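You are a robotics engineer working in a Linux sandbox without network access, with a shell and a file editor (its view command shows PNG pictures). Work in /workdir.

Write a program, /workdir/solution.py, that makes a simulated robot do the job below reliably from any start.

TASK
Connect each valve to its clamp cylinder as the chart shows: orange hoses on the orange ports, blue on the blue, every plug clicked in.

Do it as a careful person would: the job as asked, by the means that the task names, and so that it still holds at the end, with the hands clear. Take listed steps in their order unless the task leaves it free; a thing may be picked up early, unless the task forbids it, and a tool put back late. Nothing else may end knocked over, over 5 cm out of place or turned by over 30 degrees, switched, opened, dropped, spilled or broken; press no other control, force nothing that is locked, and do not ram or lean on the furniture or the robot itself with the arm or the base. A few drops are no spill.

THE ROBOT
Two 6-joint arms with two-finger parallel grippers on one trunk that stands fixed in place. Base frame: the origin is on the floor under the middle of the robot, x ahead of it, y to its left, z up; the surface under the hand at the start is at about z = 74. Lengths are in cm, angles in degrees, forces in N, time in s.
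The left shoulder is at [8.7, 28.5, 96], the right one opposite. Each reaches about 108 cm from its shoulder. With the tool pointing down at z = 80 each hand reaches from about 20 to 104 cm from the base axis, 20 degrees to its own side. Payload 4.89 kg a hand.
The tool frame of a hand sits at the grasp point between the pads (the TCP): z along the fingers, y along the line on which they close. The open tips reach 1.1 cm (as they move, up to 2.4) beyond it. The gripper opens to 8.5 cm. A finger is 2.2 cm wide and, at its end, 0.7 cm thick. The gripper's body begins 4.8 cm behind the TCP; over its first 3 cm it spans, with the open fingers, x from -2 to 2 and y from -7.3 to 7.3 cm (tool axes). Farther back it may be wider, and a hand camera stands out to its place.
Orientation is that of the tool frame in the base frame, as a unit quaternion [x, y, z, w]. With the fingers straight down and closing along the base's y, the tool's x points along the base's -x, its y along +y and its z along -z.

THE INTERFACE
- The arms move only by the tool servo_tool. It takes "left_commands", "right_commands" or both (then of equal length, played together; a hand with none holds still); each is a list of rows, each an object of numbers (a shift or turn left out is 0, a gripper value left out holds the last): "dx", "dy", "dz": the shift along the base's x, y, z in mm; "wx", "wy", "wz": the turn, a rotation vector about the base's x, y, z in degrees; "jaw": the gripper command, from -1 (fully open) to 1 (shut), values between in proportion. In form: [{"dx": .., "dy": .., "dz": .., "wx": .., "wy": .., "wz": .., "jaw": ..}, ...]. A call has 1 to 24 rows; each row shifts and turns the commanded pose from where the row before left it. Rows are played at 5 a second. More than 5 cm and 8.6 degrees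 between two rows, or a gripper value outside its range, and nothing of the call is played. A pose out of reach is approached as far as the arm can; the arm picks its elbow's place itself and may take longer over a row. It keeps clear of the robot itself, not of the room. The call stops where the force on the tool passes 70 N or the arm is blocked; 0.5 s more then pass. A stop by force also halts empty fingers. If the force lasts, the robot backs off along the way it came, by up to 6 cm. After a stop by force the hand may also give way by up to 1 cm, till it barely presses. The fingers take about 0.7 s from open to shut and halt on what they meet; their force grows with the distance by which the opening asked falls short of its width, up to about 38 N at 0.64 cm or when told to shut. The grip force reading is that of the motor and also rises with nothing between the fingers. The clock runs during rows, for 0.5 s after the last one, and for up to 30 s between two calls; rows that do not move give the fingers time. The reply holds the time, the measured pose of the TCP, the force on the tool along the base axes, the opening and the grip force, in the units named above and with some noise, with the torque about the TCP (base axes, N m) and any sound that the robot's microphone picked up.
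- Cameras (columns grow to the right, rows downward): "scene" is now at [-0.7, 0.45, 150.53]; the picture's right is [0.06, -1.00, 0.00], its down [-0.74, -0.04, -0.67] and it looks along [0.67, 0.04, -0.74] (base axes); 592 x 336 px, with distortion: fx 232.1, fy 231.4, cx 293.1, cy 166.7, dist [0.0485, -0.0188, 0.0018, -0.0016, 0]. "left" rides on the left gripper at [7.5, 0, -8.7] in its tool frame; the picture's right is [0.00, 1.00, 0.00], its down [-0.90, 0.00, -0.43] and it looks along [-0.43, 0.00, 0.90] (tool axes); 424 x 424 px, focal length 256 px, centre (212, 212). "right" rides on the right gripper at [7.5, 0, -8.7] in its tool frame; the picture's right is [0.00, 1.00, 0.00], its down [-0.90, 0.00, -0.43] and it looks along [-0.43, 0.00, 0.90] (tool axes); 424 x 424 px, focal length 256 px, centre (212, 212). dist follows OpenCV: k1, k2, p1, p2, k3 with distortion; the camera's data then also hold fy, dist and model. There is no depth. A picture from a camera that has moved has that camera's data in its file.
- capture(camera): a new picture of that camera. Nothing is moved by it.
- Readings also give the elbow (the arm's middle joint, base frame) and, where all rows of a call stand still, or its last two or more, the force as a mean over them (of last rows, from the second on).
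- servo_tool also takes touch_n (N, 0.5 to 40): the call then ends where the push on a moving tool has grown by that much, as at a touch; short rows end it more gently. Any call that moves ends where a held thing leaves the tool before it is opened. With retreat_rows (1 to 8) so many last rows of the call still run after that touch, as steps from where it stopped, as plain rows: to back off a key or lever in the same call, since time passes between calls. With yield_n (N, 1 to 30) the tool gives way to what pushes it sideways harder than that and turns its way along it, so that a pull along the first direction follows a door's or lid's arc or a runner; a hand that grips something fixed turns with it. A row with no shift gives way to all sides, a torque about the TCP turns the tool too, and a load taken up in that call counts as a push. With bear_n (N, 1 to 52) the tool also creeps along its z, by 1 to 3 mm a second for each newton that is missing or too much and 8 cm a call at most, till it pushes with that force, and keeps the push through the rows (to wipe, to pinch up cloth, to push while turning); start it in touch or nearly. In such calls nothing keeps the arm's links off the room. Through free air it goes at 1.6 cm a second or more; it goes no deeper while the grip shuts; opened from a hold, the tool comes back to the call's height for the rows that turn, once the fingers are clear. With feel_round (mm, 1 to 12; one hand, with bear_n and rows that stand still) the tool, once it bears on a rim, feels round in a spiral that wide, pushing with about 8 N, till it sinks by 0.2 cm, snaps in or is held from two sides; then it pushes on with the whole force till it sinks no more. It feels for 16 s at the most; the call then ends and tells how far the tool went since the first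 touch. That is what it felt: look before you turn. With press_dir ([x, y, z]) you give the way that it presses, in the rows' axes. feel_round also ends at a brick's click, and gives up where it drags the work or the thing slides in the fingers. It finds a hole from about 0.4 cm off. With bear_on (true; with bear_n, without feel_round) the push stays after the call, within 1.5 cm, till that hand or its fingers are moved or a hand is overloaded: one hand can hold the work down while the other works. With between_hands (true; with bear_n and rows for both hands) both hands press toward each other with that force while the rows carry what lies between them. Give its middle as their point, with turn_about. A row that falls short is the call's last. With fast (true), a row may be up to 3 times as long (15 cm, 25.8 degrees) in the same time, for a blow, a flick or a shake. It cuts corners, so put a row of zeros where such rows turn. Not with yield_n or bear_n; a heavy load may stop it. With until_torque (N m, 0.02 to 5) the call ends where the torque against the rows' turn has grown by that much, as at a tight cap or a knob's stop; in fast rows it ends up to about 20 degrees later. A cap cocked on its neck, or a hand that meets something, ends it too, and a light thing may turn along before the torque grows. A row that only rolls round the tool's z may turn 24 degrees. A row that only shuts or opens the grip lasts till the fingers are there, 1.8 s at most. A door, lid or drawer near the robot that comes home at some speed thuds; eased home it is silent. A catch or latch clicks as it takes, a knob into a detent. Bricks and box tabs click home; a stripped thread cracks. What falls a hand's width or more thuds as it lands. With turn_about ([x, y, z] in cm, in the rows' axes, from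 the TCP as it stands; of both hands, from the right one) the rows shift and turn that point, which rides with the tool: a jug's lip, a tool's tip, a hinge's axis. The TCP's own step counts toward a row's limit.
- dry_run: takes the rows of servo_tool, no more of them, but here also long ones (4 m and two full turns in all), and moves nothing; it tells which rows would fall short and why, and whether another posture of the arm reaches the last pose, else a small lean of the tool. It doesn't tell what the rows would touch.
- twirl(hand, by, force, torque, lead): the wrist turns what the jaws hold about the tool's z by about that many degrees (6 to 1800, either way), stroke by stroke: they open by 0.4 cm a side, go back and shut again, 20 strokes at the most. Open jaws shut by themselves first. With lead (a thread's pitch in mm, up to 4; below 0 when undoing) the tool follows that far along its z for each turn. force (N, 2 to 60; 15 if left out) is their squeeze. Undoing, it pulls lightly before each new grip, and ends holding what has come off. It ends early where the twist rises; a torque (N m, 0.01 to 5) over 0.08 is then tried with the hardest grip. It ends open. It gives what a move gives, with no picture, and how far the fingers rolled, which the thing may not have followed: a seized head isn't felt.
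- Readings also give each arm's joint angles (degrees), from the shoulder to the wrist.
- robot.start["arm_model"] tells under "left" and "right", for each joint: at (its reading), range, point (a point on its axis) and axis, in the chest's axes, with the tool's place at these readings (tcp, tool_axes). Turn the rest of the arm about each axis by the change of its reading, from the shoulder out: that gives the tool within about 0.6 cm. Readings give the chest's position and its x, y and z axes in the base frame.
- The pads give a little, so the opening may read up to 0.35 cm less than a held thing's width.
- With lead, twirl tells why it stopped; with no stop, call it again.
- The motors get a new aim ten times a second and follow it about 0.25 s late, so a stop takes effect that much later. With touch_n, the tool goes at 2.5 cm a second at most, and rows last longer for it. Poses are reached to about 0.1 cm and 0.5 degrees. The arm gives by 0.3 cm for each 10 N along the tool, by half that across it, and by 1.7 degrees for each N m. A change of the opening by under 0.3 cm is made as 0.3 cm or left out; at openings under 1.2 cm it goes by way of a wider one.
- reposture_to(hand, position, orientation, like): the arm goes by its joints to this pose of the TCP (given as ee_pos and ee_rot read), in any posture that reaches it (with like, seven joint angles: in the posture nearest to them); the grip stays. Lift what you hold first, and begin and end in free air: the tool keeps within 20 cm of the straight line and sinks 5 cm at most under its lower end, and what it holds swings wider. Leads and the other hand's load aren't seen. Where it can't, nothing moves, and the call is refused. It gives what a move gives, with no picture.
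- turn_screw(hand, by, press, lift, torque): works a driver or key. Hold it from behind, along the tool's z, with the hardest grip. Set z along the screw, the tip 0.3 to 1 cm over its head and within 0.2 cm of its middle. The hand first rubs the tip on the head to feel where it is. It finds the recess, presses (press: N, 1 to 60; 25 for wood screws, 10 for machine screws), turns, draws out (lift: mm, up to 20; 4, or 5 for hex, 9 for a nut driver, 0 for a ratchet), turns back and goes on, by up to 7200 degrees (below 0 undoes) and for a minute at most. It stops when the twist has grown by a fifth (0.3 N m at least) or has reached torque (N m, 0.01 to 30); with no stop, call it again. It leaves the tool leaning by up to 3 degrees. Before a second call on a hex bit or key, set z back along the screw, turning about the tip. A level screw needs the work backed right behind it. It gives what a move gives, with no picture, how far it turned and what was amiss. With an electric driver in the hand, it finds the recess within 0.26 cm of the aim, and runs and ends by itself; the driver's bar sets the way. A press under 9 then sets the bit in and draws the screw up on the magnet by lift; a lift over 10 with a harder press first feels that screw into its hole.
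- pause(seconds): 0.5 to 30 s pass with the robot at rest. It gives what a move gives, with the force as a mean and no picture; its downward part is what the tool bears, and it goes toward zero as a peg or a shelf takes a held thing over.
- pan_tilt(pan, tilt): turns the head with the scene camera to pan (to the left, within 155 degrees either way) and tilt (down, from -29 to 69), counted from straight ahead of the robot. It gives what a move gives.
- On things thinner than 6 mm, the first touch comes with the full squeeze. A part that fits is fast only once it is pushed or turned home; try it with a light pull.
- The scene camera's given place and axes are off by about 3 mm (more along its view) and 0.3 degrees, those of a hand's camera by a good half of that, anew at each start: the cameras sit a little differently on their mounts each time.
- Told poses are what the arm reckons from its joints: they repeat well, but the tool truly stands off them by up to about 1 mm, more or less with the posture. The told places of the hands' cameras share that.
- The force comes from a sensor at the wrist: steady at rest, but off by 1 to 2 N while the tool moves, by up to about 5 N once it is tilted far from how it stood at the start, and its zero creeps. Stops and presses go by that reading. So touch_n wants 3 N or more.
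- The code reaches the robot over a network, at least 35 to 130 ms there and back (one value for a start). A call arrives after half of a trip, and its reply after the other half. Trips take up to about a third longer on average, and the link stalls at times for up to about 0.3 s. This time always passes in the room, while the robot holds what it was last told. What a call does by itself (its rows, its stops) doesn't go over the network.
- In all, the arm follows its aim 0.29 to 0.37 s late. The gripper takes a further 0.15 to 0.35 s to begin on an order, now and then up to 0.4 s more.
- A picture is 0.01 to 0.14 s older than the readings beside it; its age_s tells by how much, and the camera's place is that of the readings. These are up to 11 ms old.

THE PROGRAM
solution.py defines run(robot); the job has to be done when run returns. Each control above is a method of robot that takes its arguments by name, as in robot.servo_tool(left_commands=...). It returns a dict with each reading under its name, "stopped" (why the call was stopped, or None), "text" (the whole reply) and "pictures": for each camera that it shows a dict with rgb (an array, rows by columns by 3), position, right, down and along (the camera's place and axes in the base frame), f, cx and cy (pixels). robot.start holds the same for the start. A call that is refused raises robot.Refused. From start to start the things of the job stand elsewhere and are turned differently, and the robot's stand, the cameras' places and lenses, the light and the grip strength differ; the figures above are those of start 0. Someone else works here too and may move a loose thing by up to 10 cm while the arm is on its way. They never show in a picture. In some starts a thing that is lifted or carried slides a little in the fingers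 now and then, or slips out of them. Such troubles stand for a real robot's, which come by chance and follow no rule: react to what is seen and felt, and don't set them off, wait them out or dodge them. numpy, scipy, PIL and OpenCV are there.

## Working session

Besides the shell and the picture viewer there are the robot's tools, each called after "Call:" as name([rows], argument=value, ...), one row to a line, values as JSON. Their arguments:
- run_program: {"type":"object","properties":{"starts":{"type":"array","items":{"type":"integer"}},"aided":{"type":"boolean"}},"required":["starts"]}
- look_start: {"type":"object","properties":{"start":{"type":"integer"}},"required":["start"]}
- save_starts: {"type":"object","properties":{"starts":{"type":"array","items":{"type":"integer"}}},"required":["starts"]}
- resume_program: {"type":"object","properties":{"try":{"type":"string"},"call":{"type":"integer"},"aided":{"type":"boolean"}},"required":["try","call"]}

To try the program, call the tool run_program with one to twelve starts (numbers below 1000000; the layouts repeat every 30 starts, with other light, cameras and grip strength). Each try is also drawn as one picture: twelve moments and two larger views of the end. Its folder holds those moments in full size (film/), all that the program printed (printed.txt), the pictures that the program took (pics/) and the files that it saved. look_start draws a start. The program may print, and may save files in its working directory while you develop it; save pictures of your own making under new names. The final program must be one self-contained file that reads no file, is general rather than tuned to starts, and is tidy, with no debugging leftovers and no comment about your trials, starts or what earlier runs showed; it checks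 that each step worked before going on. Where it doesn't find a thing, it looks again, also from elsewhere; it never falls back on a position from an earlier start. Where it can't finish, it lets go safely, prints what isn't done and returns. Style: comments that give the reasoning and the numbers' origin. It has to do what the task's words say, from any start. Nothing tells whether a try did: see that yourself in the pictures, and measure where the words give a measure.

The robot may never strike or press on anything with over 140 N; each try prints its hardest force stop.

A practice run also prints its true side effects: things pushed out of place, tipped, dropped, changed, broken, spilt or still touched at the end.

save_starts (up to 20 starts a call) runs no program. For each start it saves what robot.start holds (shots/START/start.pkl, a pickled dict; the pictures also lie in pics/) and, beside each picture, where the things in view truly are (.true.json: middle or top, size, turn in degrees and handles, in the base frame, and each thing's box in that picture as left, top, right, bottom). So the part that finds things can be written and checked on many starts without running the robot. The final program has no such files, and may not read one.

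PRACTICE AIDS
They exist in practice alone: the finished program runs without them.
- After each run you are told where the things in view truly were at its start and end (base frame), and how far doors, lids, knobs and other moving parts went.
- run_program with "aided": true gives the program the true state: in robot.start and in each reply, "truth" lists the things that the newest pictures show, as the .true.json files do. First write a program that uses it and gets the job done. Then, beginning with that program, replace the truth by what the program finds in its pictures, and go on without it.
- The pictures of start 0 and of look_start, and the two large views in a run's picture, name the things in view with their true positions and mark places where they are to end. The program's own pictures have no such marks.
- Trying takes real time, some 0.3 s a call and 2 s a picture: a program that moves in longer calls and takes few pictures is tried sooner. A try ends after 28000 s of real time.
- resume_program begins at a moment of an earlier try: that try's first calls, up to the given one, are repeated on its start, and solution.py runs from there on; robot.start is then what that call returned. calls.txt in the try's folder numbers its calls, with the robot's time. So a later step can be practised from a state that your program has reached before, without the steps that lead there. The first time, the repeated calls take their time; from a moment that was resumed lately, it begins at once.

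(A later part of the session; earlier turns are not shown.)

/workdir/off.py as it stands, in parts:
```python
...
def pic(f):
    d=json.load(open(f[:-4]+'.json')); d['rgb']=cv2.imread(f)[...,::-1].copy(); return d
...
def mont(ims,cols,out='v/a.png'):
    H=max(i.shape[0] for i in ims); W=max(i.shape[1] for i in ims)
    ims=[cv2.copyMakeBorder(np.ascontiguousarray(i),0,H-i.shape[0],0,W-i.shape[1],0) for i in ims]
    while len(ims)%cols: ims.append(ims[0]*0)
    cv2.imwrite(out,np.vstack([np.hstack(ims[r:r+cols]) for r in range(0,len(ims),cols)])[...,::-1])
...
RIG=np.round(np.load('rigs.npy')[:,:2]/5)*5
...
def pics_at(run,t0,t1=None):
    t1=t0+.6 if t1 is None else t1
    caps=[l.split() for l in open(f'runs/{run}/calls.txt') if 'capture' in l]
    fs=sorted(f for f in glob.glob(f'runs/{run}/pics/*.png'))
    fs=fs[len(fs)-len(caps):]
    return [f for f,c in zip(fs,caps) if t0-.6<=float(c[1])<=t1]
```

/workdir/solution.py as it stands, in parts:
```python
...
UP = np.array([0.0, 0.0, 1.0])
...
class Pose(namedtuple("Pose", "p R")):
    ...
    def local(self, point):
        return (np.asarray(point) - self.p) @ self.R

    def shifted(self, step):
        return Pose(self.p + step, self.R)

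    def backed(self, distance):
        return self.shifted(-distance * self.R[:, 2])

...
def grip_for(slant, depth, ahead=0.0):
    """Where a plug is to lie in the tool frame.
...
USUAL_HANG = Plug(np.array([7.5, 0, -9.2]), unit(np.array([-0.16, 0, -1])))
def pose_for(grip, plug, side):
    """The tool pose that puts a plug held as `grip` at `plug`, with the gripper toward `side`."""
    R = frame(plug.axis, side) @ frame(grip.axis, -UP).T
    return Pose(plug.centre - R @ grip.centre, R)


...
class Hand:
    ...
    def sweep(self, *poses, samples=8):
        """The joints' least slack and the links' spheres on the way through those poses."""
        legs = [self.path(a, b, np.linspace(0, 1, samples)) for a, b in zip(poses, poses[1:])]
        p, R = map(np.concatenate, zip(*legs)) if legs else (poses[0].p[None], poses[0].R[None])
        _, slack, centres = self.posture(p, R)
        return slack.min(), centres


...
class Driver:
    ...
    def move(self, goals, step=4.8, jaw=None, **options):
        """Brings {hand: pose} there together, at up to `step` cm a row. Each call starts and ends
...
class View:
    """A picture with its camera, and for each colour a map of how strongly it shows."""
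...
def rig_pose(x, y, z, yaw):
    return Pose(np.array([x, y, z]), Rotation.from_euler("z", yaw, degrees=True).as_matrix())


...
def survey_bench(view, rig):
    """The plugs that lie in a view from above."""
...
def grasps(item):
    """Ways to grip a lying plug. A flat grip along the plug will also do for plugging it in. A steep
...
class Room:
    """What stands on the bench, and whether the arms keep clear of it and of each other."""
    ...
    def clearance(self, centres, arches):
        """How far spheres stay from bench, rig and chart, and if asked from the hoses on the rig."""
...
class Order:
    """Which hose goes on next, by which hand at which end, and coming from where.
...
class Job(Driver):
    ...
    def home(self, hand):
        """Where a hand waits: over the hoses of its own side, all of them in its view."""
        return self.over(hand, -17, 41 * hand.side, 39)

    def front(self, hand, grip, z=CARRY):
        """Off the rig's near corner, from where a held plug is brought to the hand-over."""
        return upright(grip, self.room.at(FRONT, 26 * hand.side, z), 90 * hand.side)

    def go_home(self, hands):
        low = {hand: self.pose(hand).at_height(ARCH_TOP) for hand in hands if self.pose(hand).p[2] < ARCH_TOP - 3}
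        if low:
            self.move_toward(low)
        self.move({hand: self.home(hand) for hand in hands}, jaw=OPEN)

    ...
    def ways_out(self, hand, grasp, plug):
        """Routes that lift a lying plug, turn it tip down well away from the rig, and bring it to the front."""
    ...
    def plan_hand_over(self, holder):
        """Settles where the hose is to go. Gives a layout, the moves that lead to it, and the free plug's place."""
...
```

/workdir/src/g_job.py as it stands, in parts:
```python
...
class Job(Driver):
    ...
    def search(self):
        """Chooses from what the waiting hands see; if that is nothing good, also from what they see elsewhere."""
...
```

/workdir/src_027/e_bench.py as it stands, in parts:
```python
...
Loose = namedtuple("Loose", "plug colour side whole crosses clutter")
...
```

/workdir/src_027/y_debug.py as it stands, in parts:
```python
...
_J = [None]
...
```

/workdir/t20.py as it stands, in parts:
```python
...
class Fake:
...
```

```bash
cd /workdir && cat off.py; ls runs/027_start38; ls runs/027_start38/pics | sed -n 1,400p | grep png | tail -70 | tr '\n' ' '; cat x2.py
```

```text
import json,glob,cv2,numpy as np,importlib,sys,os,re
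np.set_printoptions(precision=2,suppress=True,linewidth=170)
def pic(f):
    d=json.load(open(f[:-4]+'.json')); d['rgb']=cv2.imread(f)[...,::-1].copy(); return d
def pics(run,cam='*'): return sorted(glob.glob(f'runs/{run}/pics/*_{cam}.png'))
def mont(ims,cols,out='v/a.png'):
    H=max(i.shape[0] for i in ims); W=max(i.shape[1] for i in ims)
    ims=[cv2.copyMakeBorder(np.ascontiguousarray(i),0,H-i.shape[0],0,W-i.shape[1],0) for i in ims]
    while len(ims)%cols: ims.append(ims[0]*0)
    cv2.imwrite(out,np.vstack([np.hstack(ims[r:r+cols]) for r in range(0,len(ims),cols)])[...,::-1])
S=[29,7,16,12,27,9,8,6,3,15,25,10]
RIG=np.round(np.load('rigs.npy')[:,:2]/5)*5
def overlay(so,v,c,q,half=60,k=4):
    m=v.project(q.centre).round().astype(int); im=cv2.getRectSubPix(v.rgb.astype(np.uint8),(2*half+1,2*half+1),(float(m[0]),float(m[1]))); im=cv2.resize(im,None,fx=k,fy=k,interpolation=cv2.INTER_CUBIC)
    for p in list(v.project(so.sleeve_outline(q,c,v)[1]))+[v.project(q.tip)]:
        cv2.circle(im,tuple(((p-m+half+.5)*k-.5).round().astype(int).tolist()),1,(0,255,0),-1)
    return im
def pics_at(run,t0,t1=None):
    t1=t0+.6 if t1 is None else t1
    caps=[l.split() for l in open(f'runs/{run}/calls.txt') if 'capture' in l]
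    fs=sorted(f for f in glob.glob(f'runs/{run}/pics/*.png'))
    fs=fs[len(fs)-len(caps):]
    return [f for f,c in zip(fs,caps) if t0-.6<=float(c[1])<=t1]
calls.txt
film
film.png
log.txt
pics
printed.txt
solution.py
598_right.png 600_left.png 603_right.png 607_left.png 610_right.png 613_left.png 616_right.png 619_left.png 622_right.png 625_left.png 628_right.png 630_left.png 631_right.png 633_left.png 636_right.png 639_left.png 643_right.png 646_left.png 649_right.png 652_left.png 655_right.png 658_left.png 661_right.png 663_left.png 664_right.png 666_left.png 670_right.png 674_left.png 678_right.png 682_left.png 687_right.png 691_left.png 695_right.png 699_left.png 703_right.png 709_left.png 712_left.png 731_left.png 732_right.png 735_left.png 739_right.png 743_left.png 747_right.png 751_left.png 755_right.png 759_left.png 763_right.png 767_left.png 771_right.png 777_left.png 781_left.png 799_left.png 800_right.png 805_right.png 808_right.png 821_left.png 824_left.png 834_left.png 837_left.png 840_left.png 854_left.png 855_right.png 859_right.png 862_right.png 874_left.png 877_left.png 886_left.png 887_right.png 910_left.png 913_left.png 
def run(robot):
    import pickle
    class R:
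        start=dict(robot.start)
    j=Job.__new__(Job); j.robot=robot; j.sounds=[]
    j.now=robot.pause(seconds=0.5)
    st=ST
    j.left,j.right=j.hands=[Hand(n,st) for n in ("left","right")]
    j.room=Room(rig_pose(85.43,9.95,79,0)); h=j.right
    g=Plug(np.array([-.46,0,1.97]),unit(np.array([.67,0,.74]))); h.grip=g
    way=j.ways_out(h,Grasp(0,g,3.2,True),j.held(h))
    def look():
        r=robot.capture(camera="scene"); t=r["truth"]; t=t["things"] if isinstance(t,dict) else t
        print(j.held(h).centre.round(1),j.held(h).axis.round(2),j.reading(h,"wrist_force"),[np.round(x["centre"],1).tolist() for x in t[:3]])
    look()
    p0=j.play
    def play(rows,**o):
        r=p0(rows,**o); look(); return r
    j.play=play
    for pose in way[1]: j.move({h:pose})
false=False
ST={"arm_model": {"left": {"at": [-3.69, 5.36, 0.0, 106.2, 111.57, 89.98, -3.71], "range": [[-170.0, 170.0], [-95.0, 112.0], [0.0, 0.0], [2.0, 164.0], [-66.0, 273.0], [-170.0, 170.0], [-175.0, 175.0]], "point": [[6.0, 42.0, 0.0], [6.89, 28.23, 0.0], [6.89, 28.23, 0.0], [10.01, 41.56, 42.31], [46.39, 43.9, 27.91], [47.21, 31.23, 27.91], [57.19, 31.87, 17.91]], "axis": [[0.0, 0.0, -1.0], [-0.0643, 0.9979, 0.0], [0.0, 0.0, 0.0], [-0.0643, 0.9979, 0.0], [0.0643, -0.9979, 0.0], [0.9979, 0.0643, 0.0001], [-0.0001, 0.0004, 1.0]], "slides": [false, false, false, false, false, false, false], "tcp": [57.19, 31.86, 3.7], "tool_axes": [[-1.0, 0.0004, -0.0001], [0.0004, 1.0, -0.0004], [0.0001, -0.0004, -1.0]]}, "right": {"at": [21.09, 12.57, 0.0, 85.12, 97.69, 89.95, 21.04], "range": [[-170.0, 170.0], [-95.0, 112.0], [0.0, 0.0], [2.0, 164.0], [-66.0, 273.0], [-170.0, 170.0], [-175.0, 175.0]], "point": [[6.0, -42.0, 0.0], [1.03, -29.12, 0.0], [1.03, -29.12, 0.0], [14.38, -38.02, 41.48], [50.63, -24.04, 36.23],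 [46.05, -12.19, 36.23], [55.38, -8.58, 26.23]], "axis": [[0.0, 0.0, 1.0], [-0.3599, 0.933, 0.0], [0.0, 0.0, 0.0], [-0.3599, 0.933, 0.0], [0.3599, -0.933, 0.0], [-0.933, -0.3599, 0.0001], [-0.0004, 0.0008, -1.0]], "slides": [false, false, false, false, false, false, false], "tcp": [55.37, -8.57, 12.02], "tool_axes": [[-1.0, -0.001, 0.0004], [-0.001, 1.0, 0.0008], [-0.0004, 0.0008, -1.0]]}}, "chest position": [-0.01, -0.0, 96.01]}
```

```bash
cd /workdir && python - <<'E'
from off import *
fs=pics_at('027_start38',926,975); print(fs)
mont([cv2.imread(f)[...,::-1] for f in fs],4)
E
./lf 027_start38 1396 1700 200 | head -40; ./lf 027_start38 0 30 200 | head
```

```text
['runs/027_start38/pics/564_left.png', 'runs/027_start38/pics/565_right.png', 'runs/027_start38/pics/567_left.png', 'runs/027_start38/pics/571_right.png', 'runs/027_start38/pics/574_left.png', 'runs/027_start38/pics/577_right.png', 'runs/027_start38/pics/580_left.png', 'runs/027_start38/pics/583_right.png', 'runs/027_start38/pics/586_left.png', 'runs/027_start38/pics/589_right.png', 'runs/027_start38/pics/592_left.png', 'runs/027_start38/pics/595_right.png']
1396.2 hand_over 
1396.2 -> ((315,45,45,1.87),[1],Plug[49.61 -1.41 86. ][-0.11 -0.11 -0.99])
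1416.1 left t5} | None | F [ 0.2 0.2 -1.2] tcp [49.98 -0.3 86.78]
1417.6 grip left Plug[-0.05 -0. 1.56][0.64 0. 0.77] gap 1.64 38N off [-0.4 0.3 -0.31] axis [-0.03 -0.07 -1. ]
1417.6 connect 
1427.8 hover left F [ 1.3 -2.4 -1.4]
1427.8 hover right F [-0.7 -0.7 1.2]
1427.8 plug_in right (7,240,0) port off [-0.05 -0.07 -0.04]
1433.0 right t19} | r16 touch | F [ 0.3 0.4 -0.4] tip [ -0.01 -12.87 -1.09]
1436.2 right t30} | r13 touch | snap F [-1.4 0.2 3.7] tip [ 0.03 -12.84 -1.36]
1436.2 SEAT right slant42 [-0.15 0. -1.31]
1436.2 plug_in left (11,165,0) port off [ 0.01 0.08 -0.08]
1440.5 left t19} | r11 touch | F [ 1.2 -2.8 -0.7] tip [-15.59 4.09 -0.01]
1445.7 left t19} | r11 touch | F [ 1. -1.7 -1.1] tip [-15.32 3.95 0.01]
1451.6 left t19} | r15 touch | F [ 0.7 -2.7 -0.2] tip [-15.86 4.1 -0.75]
1454.4 left t30} | r11 touch | F [ 1.5 -2.8 0.2] tip [-15.85 4.11 -0.84]
1458.3 left wig | None | snap F [ 1.4 -1.7 30. ] tip [-15.57 4.04 -1.46]
1459.3 SEAT left slant40 [-0.12 0.01 -1.38]
1459.3 let_go 
1473.8 inspect
1489.5 INSPECT unseen set()
1489.5 recover 
1489.5 free_hands 
```

View /workdir/v/a.png

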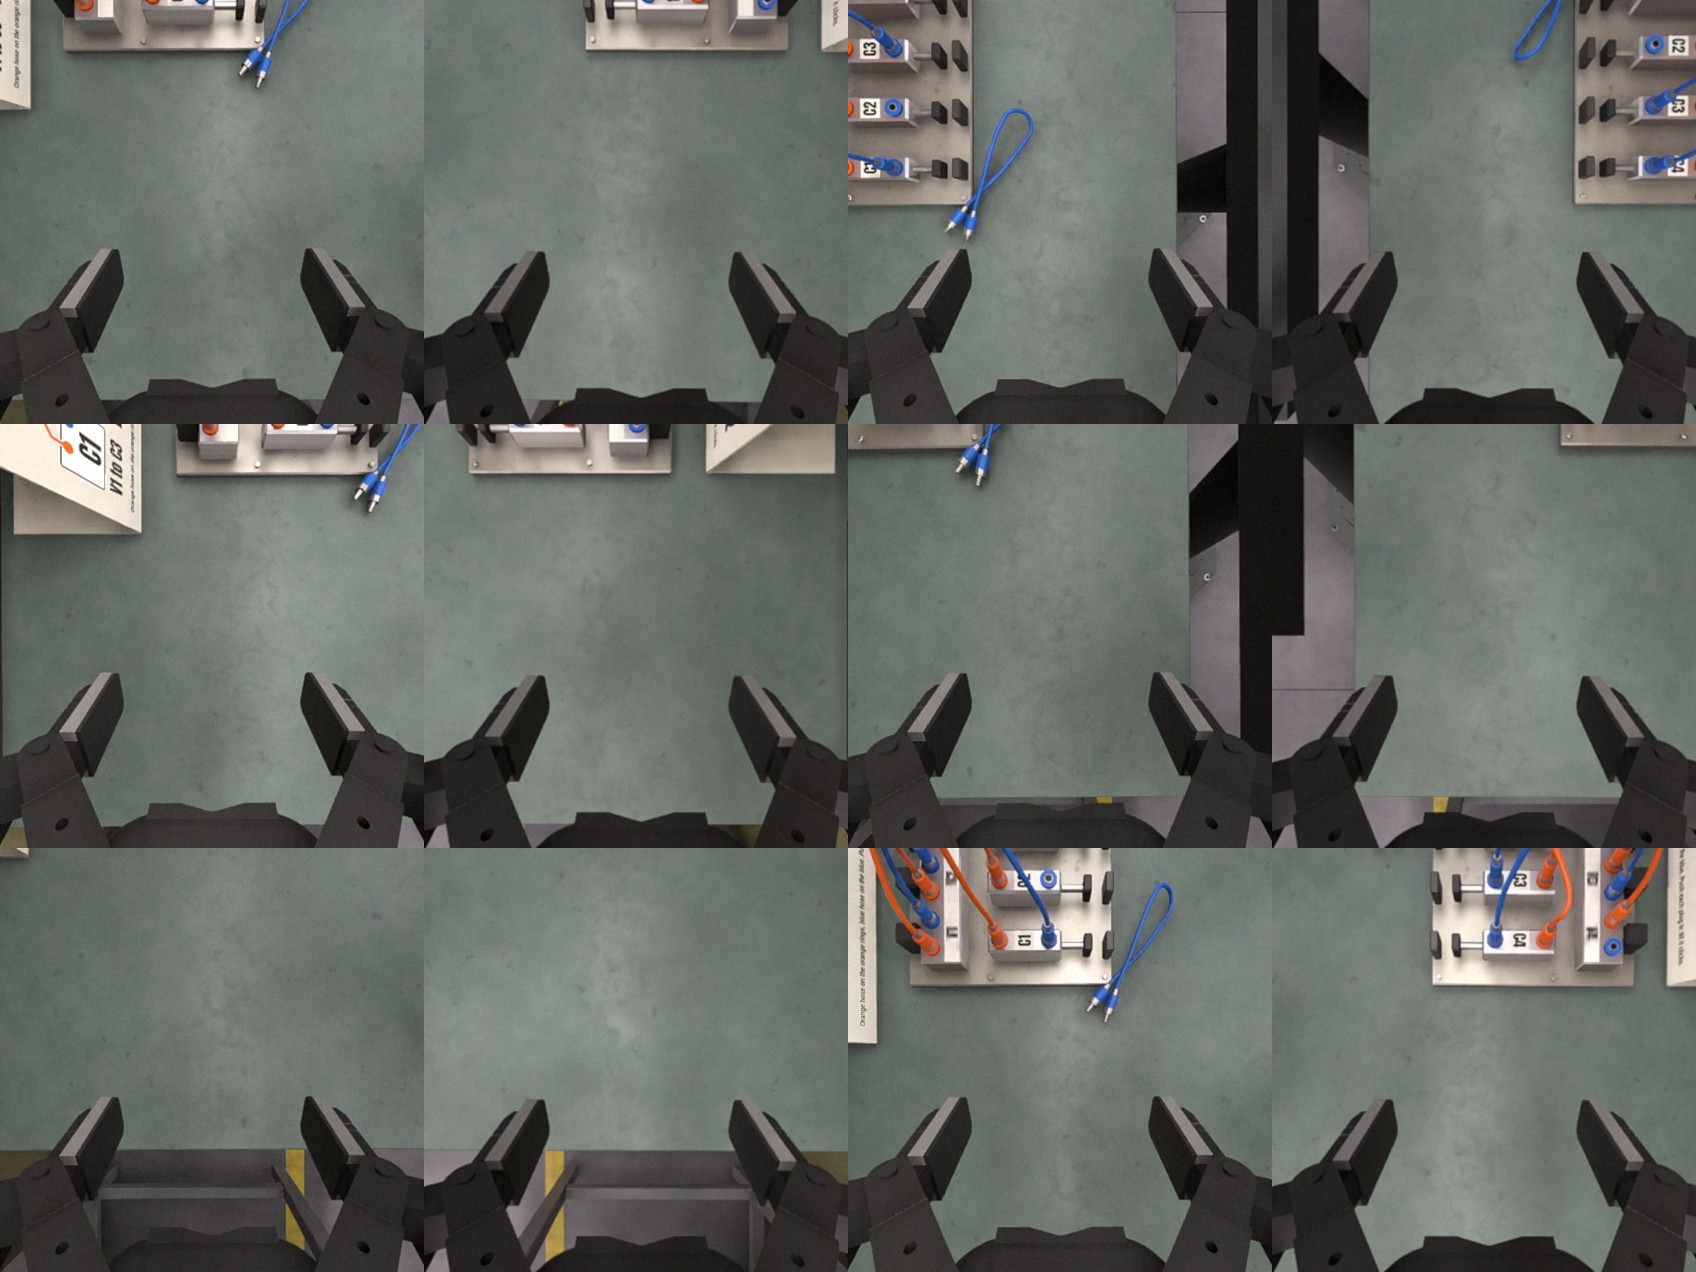

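```bash
cd /workdir && ./lf 027_start38 0 930 200 | grep -E "Pick|TROUBLE|set_down|find_hang|BLOCKED"; python - <<'E'
from off import *
L=open('runs/027_start38/log.txt').read().splitlines()
ts=[float(l.split()[0]) for l in L if l.split()[1:2]==['search']][:9]
ims=[]
for t in ts:
    fs=[f for f in pics_at('027_start38',t,t+1.5) if 'left' in f]
    if fs: ims.append(cv2.imread(fs[0])[:300,:,::-1])
mont(ims,4)
E
```

```text
 36.5 -> Pick(-0.8,Loose(Plug[62.93 13.88 74.79][ 0.12 -0.99 0.01],0,side-1,w1,x1),left,Grasp(0.2,slant36,[-0.57 0. 1.89],2.1))
 73.0 TROUBLE in take : the plug is not where it should be
 112.2 find_hang False None turn -90 true plugs rel [ 0. -0. 0.1] [ 5.4 -0.2 -26.4]
 112.2 set_down 
 146.7 -> Pick(0.1,Loose(Plug[ 45.85 -34.17 74.79][-0.31 0.95 -0. ],0,side1,w1,x0),right,Grasp(0.0,slant36,[-0.57 0. 1.89],3.2))
 231.9 -> Pick(0.1,Loose(Plug[ 80.97 -37.76 74.8 ][ 0.16 0.99 -0.01],1,side1,w1,x0),right,Grasp(0.0,slant36,[-0.57 0. 1.89],3.2))
 324.4 -> Pick(0.1,Loose(Plug[72.94 10.8 74.79][ 0.25 -0.97 0. ],1,side-1,w1,x0),left,Grasp(0.0,slant36,[-0.57 0. 1.89],3.2))
 405.3 -> Pick(0.1,Loose(Plug[81.73 19.15 74.8 ][-0.06 -1. 0.01],0,side-1,w1,x0),left,Grasp(0.0,slant36,[-0.57 0. 1.89],3.2))
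 492.0 -> Pick(0.1,Loose(Plug[43.97 15.08 74.79][-0.33 -0.94 0. ],0,side1,w1,x0),left,Grasp(0.0,slant36,[-0.57 0. 1.89],3.2))
 526.6 TROUBLE in take : the plug is not where it should be
 565.4 find_hang True Plug[ 10.85 0. -24.54][ 0.22 -0.13 -0.97] turn 102 true plugs rel [-0. -0.1 0. ] [ 10.8 -2.3 -24.6]
 687.3 -> Pick(9.5,Loose(Plug[ 61.77 -33.7 74.79][-0.13 0.99 -0. ],1,side1,w0,x1),right,Grasp(4.3,slant36,[-0.57 0. 1.89],2.1))
 719.9 TROUBLE in take : the plug is not where it should be
 755.9 find_hang True Plug[ 8.34 -0. -11.59][-0.17 -0.02 -0.99] turn -236 true plugs rel [-0. 0.1 0. ] [ -6.8 4.6 -11.7]
 818.7 -> Pick(5.2,Loose(Plug[ 68.3 -34.59 74.8 ][1. 0.01 0.01],0,side-1,w1,x0),right,Grasp(4.1,slant-70,[0.19 0. 1.94],3.2))
```

View /workdir/v/a.png

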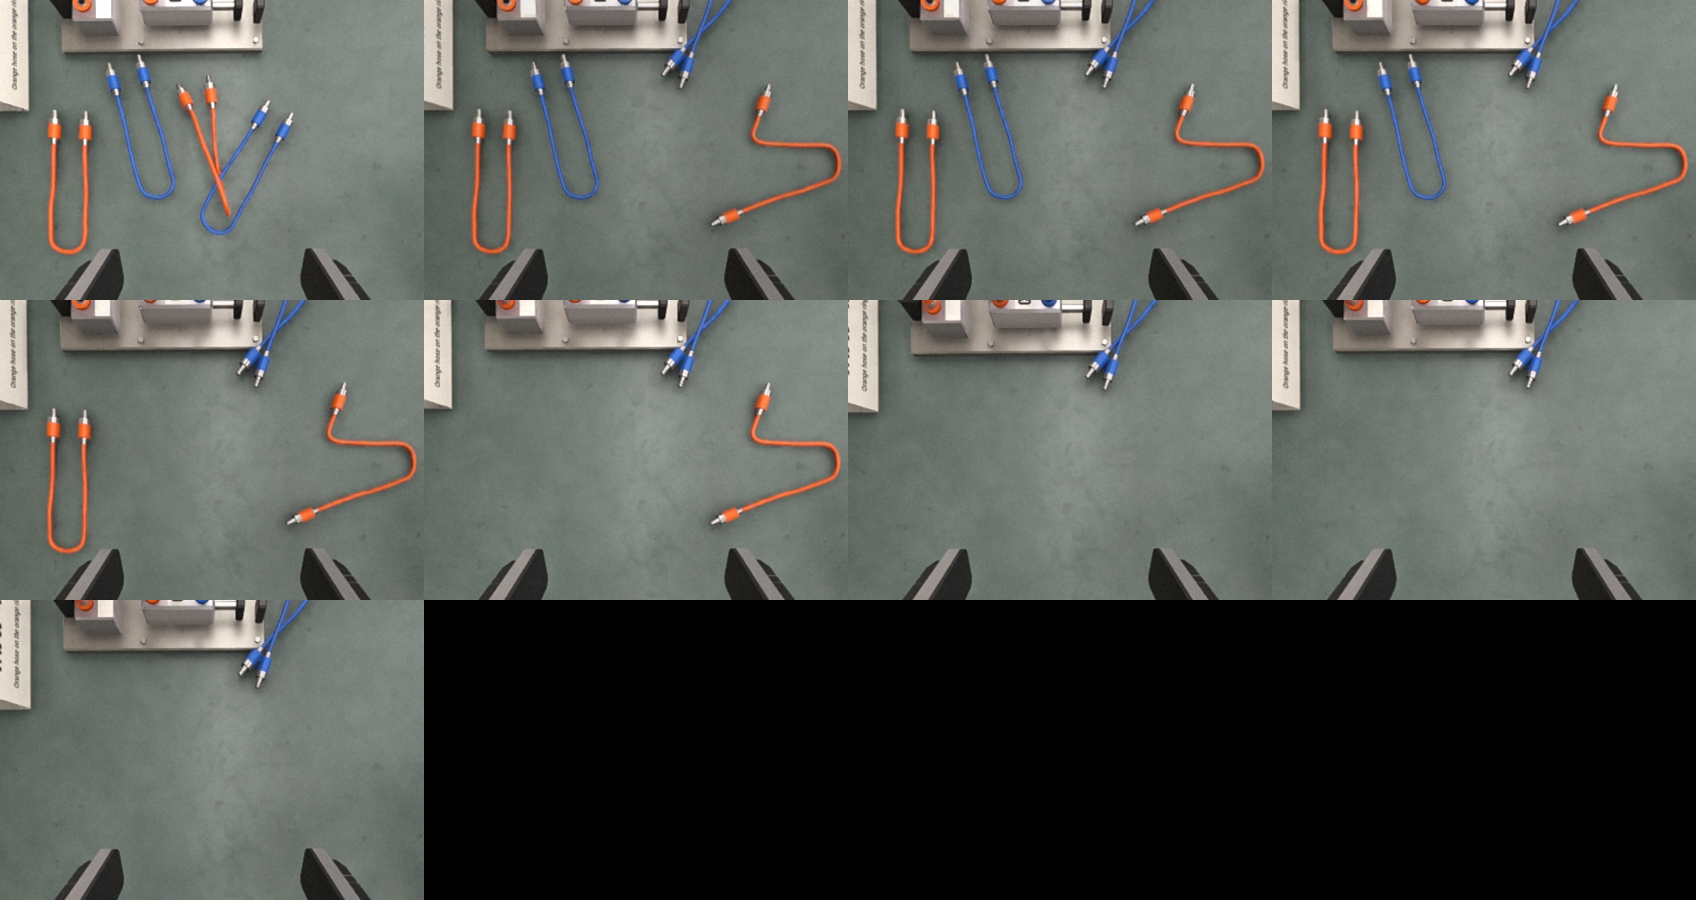

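```bash
cd /workdir && ./build.sh src/y_debug.py && cat > t26.py <<'E'
from off import *
import pickle
import solution
from solution import *
exec(open('t20.py').read().split('SB=')[0].split('from solution import *')[1])
j=Job(Fake(8)); solution._J[0]=j
j.room=Room(rig_pose(*RIG[8],79,0)); print(RIG[8]); j.room.chart=(-21,21); j.order=Order(j.room,j.hands,(2,0,3,1)); j.go_home(j.hands)
j.room.seated=set(range(16))-{7,11}
for f in pics_at('027_start38',926,975):
    for it in survey_bench(View(pic(f)),j.room.rig):
        print(f,it.plug, j.room.rig.local(it.plug.centre)); item=it
        if '567' in f:
          for g in grasps(it):
            for h in j.hands:
                pose=pose_for(g.grip,it.plug,g.side)
                for w in j.ways_out(h,g,it.plug)[:1]:
                    route=[j.home(h), pose.shifted(4*UP).backed(7), pose]+w
                    sl,c=h.sweep(*route); sl0,c0=h.sweep(pose)
                    print('    ',g.style,h.name,'cost %.1f slack %.0f clear %.1f | at pose %.0f %.1f'%(g.cost,sl,j.room.clearance(c,True),sl0,j.room.clearance(c0,True)))
# hand-over with steep grips
for slant in (70,-70,78):
  for h in j.hands:
    for turn in (90,-90):
        h.grip=grip_for(slant,0.7,0); h.turn=turn; h.hang=USUAL_HANG; j.colour=1; j.tried_layouts=[]
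        j.move({h:j.front(h,h.grip)})
        try: r=j.plan_hand_over(h); print(slant,h.name,turn,r[0])
        except Trouble as e: print(slant,h.name,turn,'FAIL')
        h.grip=None; j.go_home([h])
E
ls shots | tr '\n' ' '; python t26.py 2>&1 | cut -c1-170
```

```text
0 1 10 11 12 13 14 15 16 17 18 19 2 20 21 22 23 24 25 26 27 28 29 3 4 5 6 7 8 9 [ 80. -10.]
runs/027_start38/pics/564_left.png Plug(centre=array([55.22,  9.4 , 74.78]), axis=array([ 0.31,  0.95, -0.01])) [-24.78  19.4   -4.22]
runs/027_start38/pics/567_left.png Plug(centre=array([55.36,  9.63, 74.8 ]), axis=array([ 0.27,  0.96, -0.  ])) [-24.64  19.63  -4.2 ]
     (36, 0, 0) left cost 14.2 slack 20 clear -2.2 | at pose 22 -2.2
     (36, 0, 0) right cost 14.2 slack 17 clear -2.2 | at pose 28 -2.2
     (42, 0, 0) left cost 14.3 slack 16 clear -2.0 | at pose 27 -2.0
     (42, 0, 0) right cost 14.3 slack 14 clear -2.0 | at pose 30 -2.0
     (70, 0, 0) left cost 17.6 slack 1 clear -0.2 | at pose 51 -0.2
     (70, 0, 0) right cost 17.6 slack 0 clear -0.2 | at pose 32 -0.2
     (70, 1, 0) left cost 13.4 slack 1 clear 0.6 | at pose 51 0.6
     (70, 1, 0) right cost 13.4 slack 0 clear 0.4 | at pose 32 0.6
     (-70, 0, 0) left cost 18.3 slack -6 clear -0.9 | at pose 51 -0.2
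     (-70, 0, 0) right cost 18.3 slack -0 clear -0.2 | at pose 55 -0.2
     (-70, 1, 0) left cost 14.2 slack -6 clear -1.9 | at pose 51 0.6
     (-70, 1, 0) right cost 14.2 slack -0 clear 0.6 | at pose 57 0.6
     (78, 0, 12) left cost 20.3 slack -7 clear -0.7 | at pose 60 -0.7
     (78, 0, 12) right cost 20.3 slack -8 clear -1.1 | at pose 34 -0.7
     (78, 0, -12) left cost 20.1 slack -7 clear 1.1 | at pose 41 1.1
     (78, 0, -12) right cost 20.1 slack -8 clear 1.1 | at pose 30 1.1
runs/027_start38/pics/567_left.png Plug(centre=array([57.22,  8.66, 74.8 ]), axis=array([ 0.64,  0.76, -0.  ])) [-22.78  18.66  -4.2 ]
     (36, 0, 0) left cost 14.3 slack 16 clear -2.2 | at pose 16 -2.2
     (36, 0, 0) right cost 14.3 slack 4 clear -2.2 | at pose 4 -2.2
     (42, 0, 0) left cost 14.4 slack 16 clear -2.0 | at pose 22 -2.0
     (42, 0, 0) right cost 14.4 slack 5 clear -2.0 | at pose 5 -2.0
     (70, 0, 0) left cost 17.6 slack 1 clear -0.8 | at pose 49 -0.8
     (70, 0, 0) right cost 17.6 slack 0 clear -0.8 | at pose 7 -0.8
     (70, 1, 0) left cost 13.5 slack 1 clear -0.7 | at pose 49 -0.7
     (70, 1, 0) right cost 13.5 slack 0 clear -0.7 | at pose 7 -0.7
     (-70, 0, 0) left cost 18.4 slack -6 clear -0.9 | at pose 49 -0.8
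     (-70, 0, 0) right cost 18.4 slack -0 clear -0.8 | at pose 55 -0.8
     (-70, 1, 0) left cost 14.2 slack -6 clear -1.9 | at pose 49 -0.7
     (-70, 1, 0) right cost 14.2 slack -0 clear -0.7 | at pose 57 -0.7
     (78, 0, 12) left cost 20.1 slack -7 clear -1.5 | at pose 56 -1.5
     (78, 0, 12) right cost 20.1 slack -8 clear -1.5 | at pose 9 -1.5
     (78, 0, -12) left cost 20.4 slack -7 clear 0.1 | at pose 40 0.1
     (78, 0, -12) right cost 20.4 slack -8 clear 0.1 | at pose 5 0.1
runs/027_start38/pics/574_left.png Plug(centre=array([55.05,  9.38, 74.79]), axis=array([ 0.37,  0.93, -0.01])) [-24.95  19.38  -4.21]
runs/027_start38/pics/580_left.png Plug(centre=array([57.25,  8.03, 74.8 ]), axis=array([0.66, 0.75, 0.  ])) [-22.75  18.03  -4.2 ]
runs/027_start38/pics/592_left.png Plug(centre=array([55.15,  9.54, 74.8 ]), axis=array([0.32, 0.95, 0.01])) [-24.85  19.54  -4.2 ]
Traceback (most recent call last):
  File "/workdir/t26.py", line 25, in <module>
    j.move({h:j.front(h,h.grip)})
    ~~~~~~^^^^^^^^^^^^^^^^^^^^^^^
  File "/workdir/solution.py", line 1578, in _mv
    try: return _mv0(self, goals, *a, **k)
                ~~~~^^^^^^^^^^^^^^^^^^^^^^
  File "/workdir/solution.py", line 331, in move
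    stopped = self.play(rows, **options)
  File "/workdir/solution.py", line 1596, in _play
    r = _play0(self, rows, **o)
  File "/workdir/solution.py", line 312, in play
    raise Trouble(f"the plug slipped out of the {hand.name} hand")
solution.Trouble: the plug slipped out of the left hand
```

```bash
cd /workdir && cat > t27.py <<'E'
from off import *
import pickle
import solution
from solution import *
exec(open('t20.py').read().split('SB=')[0].split('from solution import *')[1])
for s in (8,29,7):
  j=Job(Fake(s)); solution._J[0]=j; j.holds=lambda h:True
  j.room=Room(rig_pose(*RIG[s],79,0)); print(RIG[s]); j.room.chart=(-21,21); j.order=Order(j.room,j.hands,(2,0,3,1)); j.go_home(j.hands)
  for hose in (7,2):
    j.room.seated=set(range(16))-set(j.order.ports[hose]); out=[]
    for slant in (70,-70,78):
      for h in j.hands:
        for turn in (90,-90):
            h.grip=grip_for(slant,0.7,0); h.turn=turn; h.hang=USUAL_HANG; j.colour=hose%2; j.tried_layouts=[]
            j.move({h:j.front(h,h.grip)})
            try: r=j.plan_hand_over(h); out.append('%d%s%d:%d'%(slant,h.name[0],turn,r[0].holder_lean))
            except Trouble as e: out.append('%d%s%d:FAIL'%(slant,h.name[0],turn))
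            h.grip=None; j.go_home([h])
    print(hose,*out)
E
python t27.py 2>&1 | cut -c1-250; ./lf 027_start4 690 800 200; ./lf 027_start4 1160 1480 200 | grep -v -E "t19|t30|SEAT|hover|plug_in"
```

```text
[ 80. -10.]
7 70l90:90 70l-90:135 70r90:225 70r-90:315 -70l90:90 -70l-90:180 -70r90:225 -70r-90:315 78l90:45 78l-90:FAIL 78r90:270 78r-90:315
2 70l90:45 70l-90:135 70r90:225 70r-90:270 -70l90:45 -70l-90:90 -70r90:180 -70r-90:270 78l90:45 78l-90:FAIL 78r90:270 78r-90:270
[85.  5.]
7 70l90:90 70l-90:135 70r90:225 70r-90:315 -70l90:90 -70l-90:135 -70r90:225 -70r-90:315 78l90:45 78l-90:FAIL 78r90:FAIL 78r-90:315
2 70l90:45 70l-90:90 70r90:180 70r-90:270 -70l90:45 -70l-90:90 -70r90:180 -70r-90:270 78l90:45 78l-90:FAIL 78r90:FAIL 78r-90:315
[90. -0.]
7 70l90:90 70l-90:135 70r90:225 70r-90:315 -70l90:90 -70l-90:135 -70r90:225 -70r-90:315 78l90:45 78l-90:FAIL 78r90:FAIL 78r-90:315
2 70l90:45 70l-90:90 70r90:180 70r-90:270 -70l90:45 -70l-90:90 -70r90:180 -70r-90:270 78l90:45 78l-90:FAIL 78r90:FAIL 78r-90:315
 700.0 hand_over 
 700.0 -> ((270,180,90,0.12),[1],Plug[48.16 -4.92 86. ][ 0.16 -0. -0.99])
 713.6 TROUBLE in take : the plug is not where it should be
 713.6 recover 
 713.6 let_go 
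 727.3 hand_over 
 751.6 find_hang True Plug[12.52 0. -0.19][ 0.96 -0.02 -0.27] turn -1 true plugs rel [ 0. -0.2 0.1] [ 3.9 0.4 -0.1]
 751.6 TROUBLE in plan_hand_over : there is no room to hand the hose over
 751.6 recover 
 751.6 hand_over 
 751.6 TROUBLE in plan_hand_over : there is no room to hand the hose over
 751.6 recover 
 751.6 hand_over 
 751.6 TROUBLE in plan_hand_over : there is no room to hand the hose over
 751.6 recover 
 751.6 hand_over 
 751.6 free_hands 
 751.6 set_down 
 773.1 let_go 
 781.5 pick 
 781.5 search 
1174.2 left t5} | r7 touch | F [ 0.1 -0.7 -0.4] tcp [47.2 16.3 77.81]
1179.5 left t5} | r4 touch | F [-0.1 -0.4 -0.3] tcp [47.14 16.33 77.77]
1185.5 left t10} | r5 touch | F [-0.4 -0.1 -1.5] tcp [47.27 16.3 77.69]
1185.5 TROUBLE in take : a move ended early: r5: the force on the tool changed by as much as was asked; the commanded pose now lies on the row's line, as far along as the tool got
1185.5 recover 
1185.5 let_go 
1201.8 pick 
1201.8 search 
1201.8 -> Pick(7.4,Loose(Plug[45.93 19.1 74.79][0.73 0.68 0.01],0,side-1,w0,x0),left,Grasp(4.0,slant42,[-0.5 0. 1.97],2.1))
1218.5 left t5} | None | F [-0.2 -0.7 -0.3] tcp [45.12 18.43 76.47]
1220.0 grip left Plug[-0.45 0. 1.96][0.67 0. 0.74] gap 1.59 38N off [0.02 0.11 0.01] axis [ 0.73 0.69 -0.02]
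1233.5 hand_over 
1233.5 -> ((135,225,225,0.34),[1],Plug[49.26 -1.58 86. ][ 0.11 0.11 -0.99])
1245.7 TROUBLE in take : the plug is not where it should be
1245.7 recover 
1245.7 let_go 
1257.5 hand_over 
1283.2 find_hang True Plug[ 7.39 0. -9.16][-0.18 -0.04 -0.98] turn 101 true plugs rel [-0. 0. 0.2] [ 7.2 -1.5 -9. ]
1283.2 -> ((56.33,315,270,1.38),[1],Plug[54.52 -7.54 86. ][-0.16 0.09 -0.98])
1305.9 right t5} | None | F [-0.9 2.2 -0.7] tcp [54.92 -8.89 87.09]
1307.4 grip right Plug[-0.09 0. 1.63][0.65 0. 0.76] gap 1.64 38N off [ 0.23 -0.15 -0.01] axis [-0.15 0.07 -0.99]
1307.4 connect 
1337.2 let_go 
1352.4 pick 
1352.4 search 
1399.2 -> Pick(11.7,Loose(Plug[ 82.82 -32.57 74.79][ 0.88 -0.47 0.01],1,side1,w0,x0),right,Grasp(10.5,slant78,[-0.17 0. 1.83],2.4))
1415.8 right t5} | None | F [1.1 0.2 0.5] tcp [ 82.52 -33.04 76.84]
1417.1 grip right Plug[-0.31 0. 2.12][0.98 0. 0.2 ] gap 1.64 38N off [ 0.01 -0.14 -0.04] axis [ 0.89 -0.46 0. ]
1426.5 hand_over 
1426.5 TROUBLE in plan_hand_over : there is no room to hand the hose over
1426.5 recover 
1426.5 hand_over 
1426.5 TROUBLE in plan_hand_over : there is no room to hand the hose over
1426.5 recover 
1426.5 hand_over 
1426.5 TROUBLE in plan_hand_over : there is no room to hand the hose over
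1426.5 recover 
1426.5 hand_over 
1426.5 TROUBLE in plan_hand_over : there is no room to hand the hose over
1426.5 recover 
1426.5 hand_over 
1426.5 free_hands 
1426.5 set_down 
1448.5 let_go 
1457.2 pick 
1457.2 search 
1457.2 -> Pick(1.9,Loose(Plug[ 62.72 -47.28 74.8 ][ 1. -0.02 0.02],1,side-1,w1,x0),right,Grasp(0.1,slant42,[-0.5 0. 1.97],3.2))
1467.8 right t5} | None | F [ 2.3 -0.8 -0.9] tcp [ 61.64 -47.43 76.45]
1469.4 grip right Plug[-0.51 -0. 2.01][ 0.67 -0. 0.74] gap 1.59 38N off [ 0.1 -0.18 -0.04] axis [ 1. -0.03 0.02]
```

```bash
cd /workdir && python - <<'E'
import glob,re
rows=[]
for f in sorted(glob.glob('runs/02[57]_start*/log.txt')):
    L=open(f).read().splitlines()
    for i,l in enumerate(L):
        m=re.search(r'Pick\(([-\d.]+),Loose.*w(.),x(.)\),(\w+),Grasp\(([\d.]+),slant(-?\d+)',l)
        if m:
            out=[]
            for k in L[i+1:]:
                if re.search(r' pick|let_go| inspect',k) and 'connect' in ' '.join(out): break
                if ' pick' in k: break
                if 'TROUBLE' in k: out.append('T:'+k.split(':',1)[1][:22].strip())
                elif "'touch_n': 5" in k and 'touch |' in k: out.append('touch')
                elif re.search(r' (hand_over|connect|set_down)',k): out.append(k.split()[1][:7])
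            rows.append((float(m[5]),int(m[6]),float(m[1]),m[2]+m[3],f.split('/')[1],l.split()[0],out))
print(len(rows))
for r in sorted(rows):
    if r[0]>1.5: print(*r[:6],' '.join(r[6])[:120])
E
```

```text
222
1.7 42 4.8 00 027_start0 1094.2 hand_ov connect
2.4 36 2.6 10 025_start16 654.5 hand_ov connect
2.4 42 7.5 01 025_start12 440.1 hand_ov T:the plug is not where hand_ov connect
3.3 70 -24.0 00 025_start29 35.9 hand_ov T:the plug is not where hand_ov hand_ov connect
3.3 70 3.5 10 025_start20 356.8 hand_ov hand_ov connect
3.3 70 3.8 10 027_start4 219.9 hand_ov hand_ov connect
3.3 70 4.6 10 025_start27 870.6 hand_ov hand_ov connect
3.3 70 4.7 00 025_start11 684.6 hand_ov T:the plug is not where hand_ov hand_ov connect
3.3 70 5.5 00 025_start27 602.6 hand_ov hand_ov connect
3.3 70 15.6 10 025_start15 912.2 hand_ov hand_ov connect
3.7 42 4.0 10 025_start12 572.0 hand_ov connect
4.0 42 7.4 00 027_start4 1201.8 hand_ov T:the plug is not where hand_ov connect
4.1 -70 5.2 10 027_start38 818.7 hand_ov hand_ov connect
4.3 36 9.5 01 027_start38 687.3 hand_ov T:the plug is not where hand_ov connect
4.3 70 10.5 10 027_start4 828.9 hand_ov hand_ov connect
5.4 78 8.3 00 025_start29 692.0 hand_ov T:the plug is not where hand_ov set_dow
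5.7 42 6.1 10 027_start40 551.8 hand_ov connect
5.9 36 6.1 10 027_start3 608.6 touch hand_ov T:the plug is not where hand_ov set_dow
6.8 36 5.0 11 025_start11 459.0 hand_ov connect
7.5 42 6.2 11 025_start9 698.9 touch hand_ov connect T:the plug did not clic hand_ov
7.9 70 13.3 00 025_start22 1123.4 T:the plug is not where
8.2 36 9.5 10 025_start27 752.2 touch hand_ov T:the plug is not where hand_ov set_dow
8.5 36 9.8 00 027_start4 1159.0 touch touch T:a move ended early: s
9.4 -70 19.8 00 025_start22 1185.0 T:the plug is not where
10.0 70 10.2 10 025_start12 692.5 hand_ov hand_ov connect
10.1 36 11.4 00 027_start0 1050.8 touch touch T:a move ended early: s
10.5 78 11.7 00 027_start4 1399.2 hand_ov T:there is no room to h hand_ov T:there is no room to h hand_ov T:there is no room to h hand_ov T:there is no ro
10.7 36 12.0 00 027_start1 1141.9 touch touch hand_ov T:the plug is not where hand_ov connect
13.6 70 13.9 10 025_start20 744.8 touch hand_ov hand_ov connect
15.7 78 23.1 10 027_start38 1208.0 hand_ov T:there is no room to h hand_ov T:there is no room to h hand_ov T:there is no room to h hand_ov T:there is no ro
20.4 78 21.3 10 027_start38 1120.2 touch touch T:a move ended early: s
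26.5 42 37.0 10 025_start22 1310.2 T:the plug is not where
37.9 36 38.8 10 025_start22 1063.3 T:the plug is not where
37.9 42 50.6 10 025_start22 1249.9 T:the plug is not where
```

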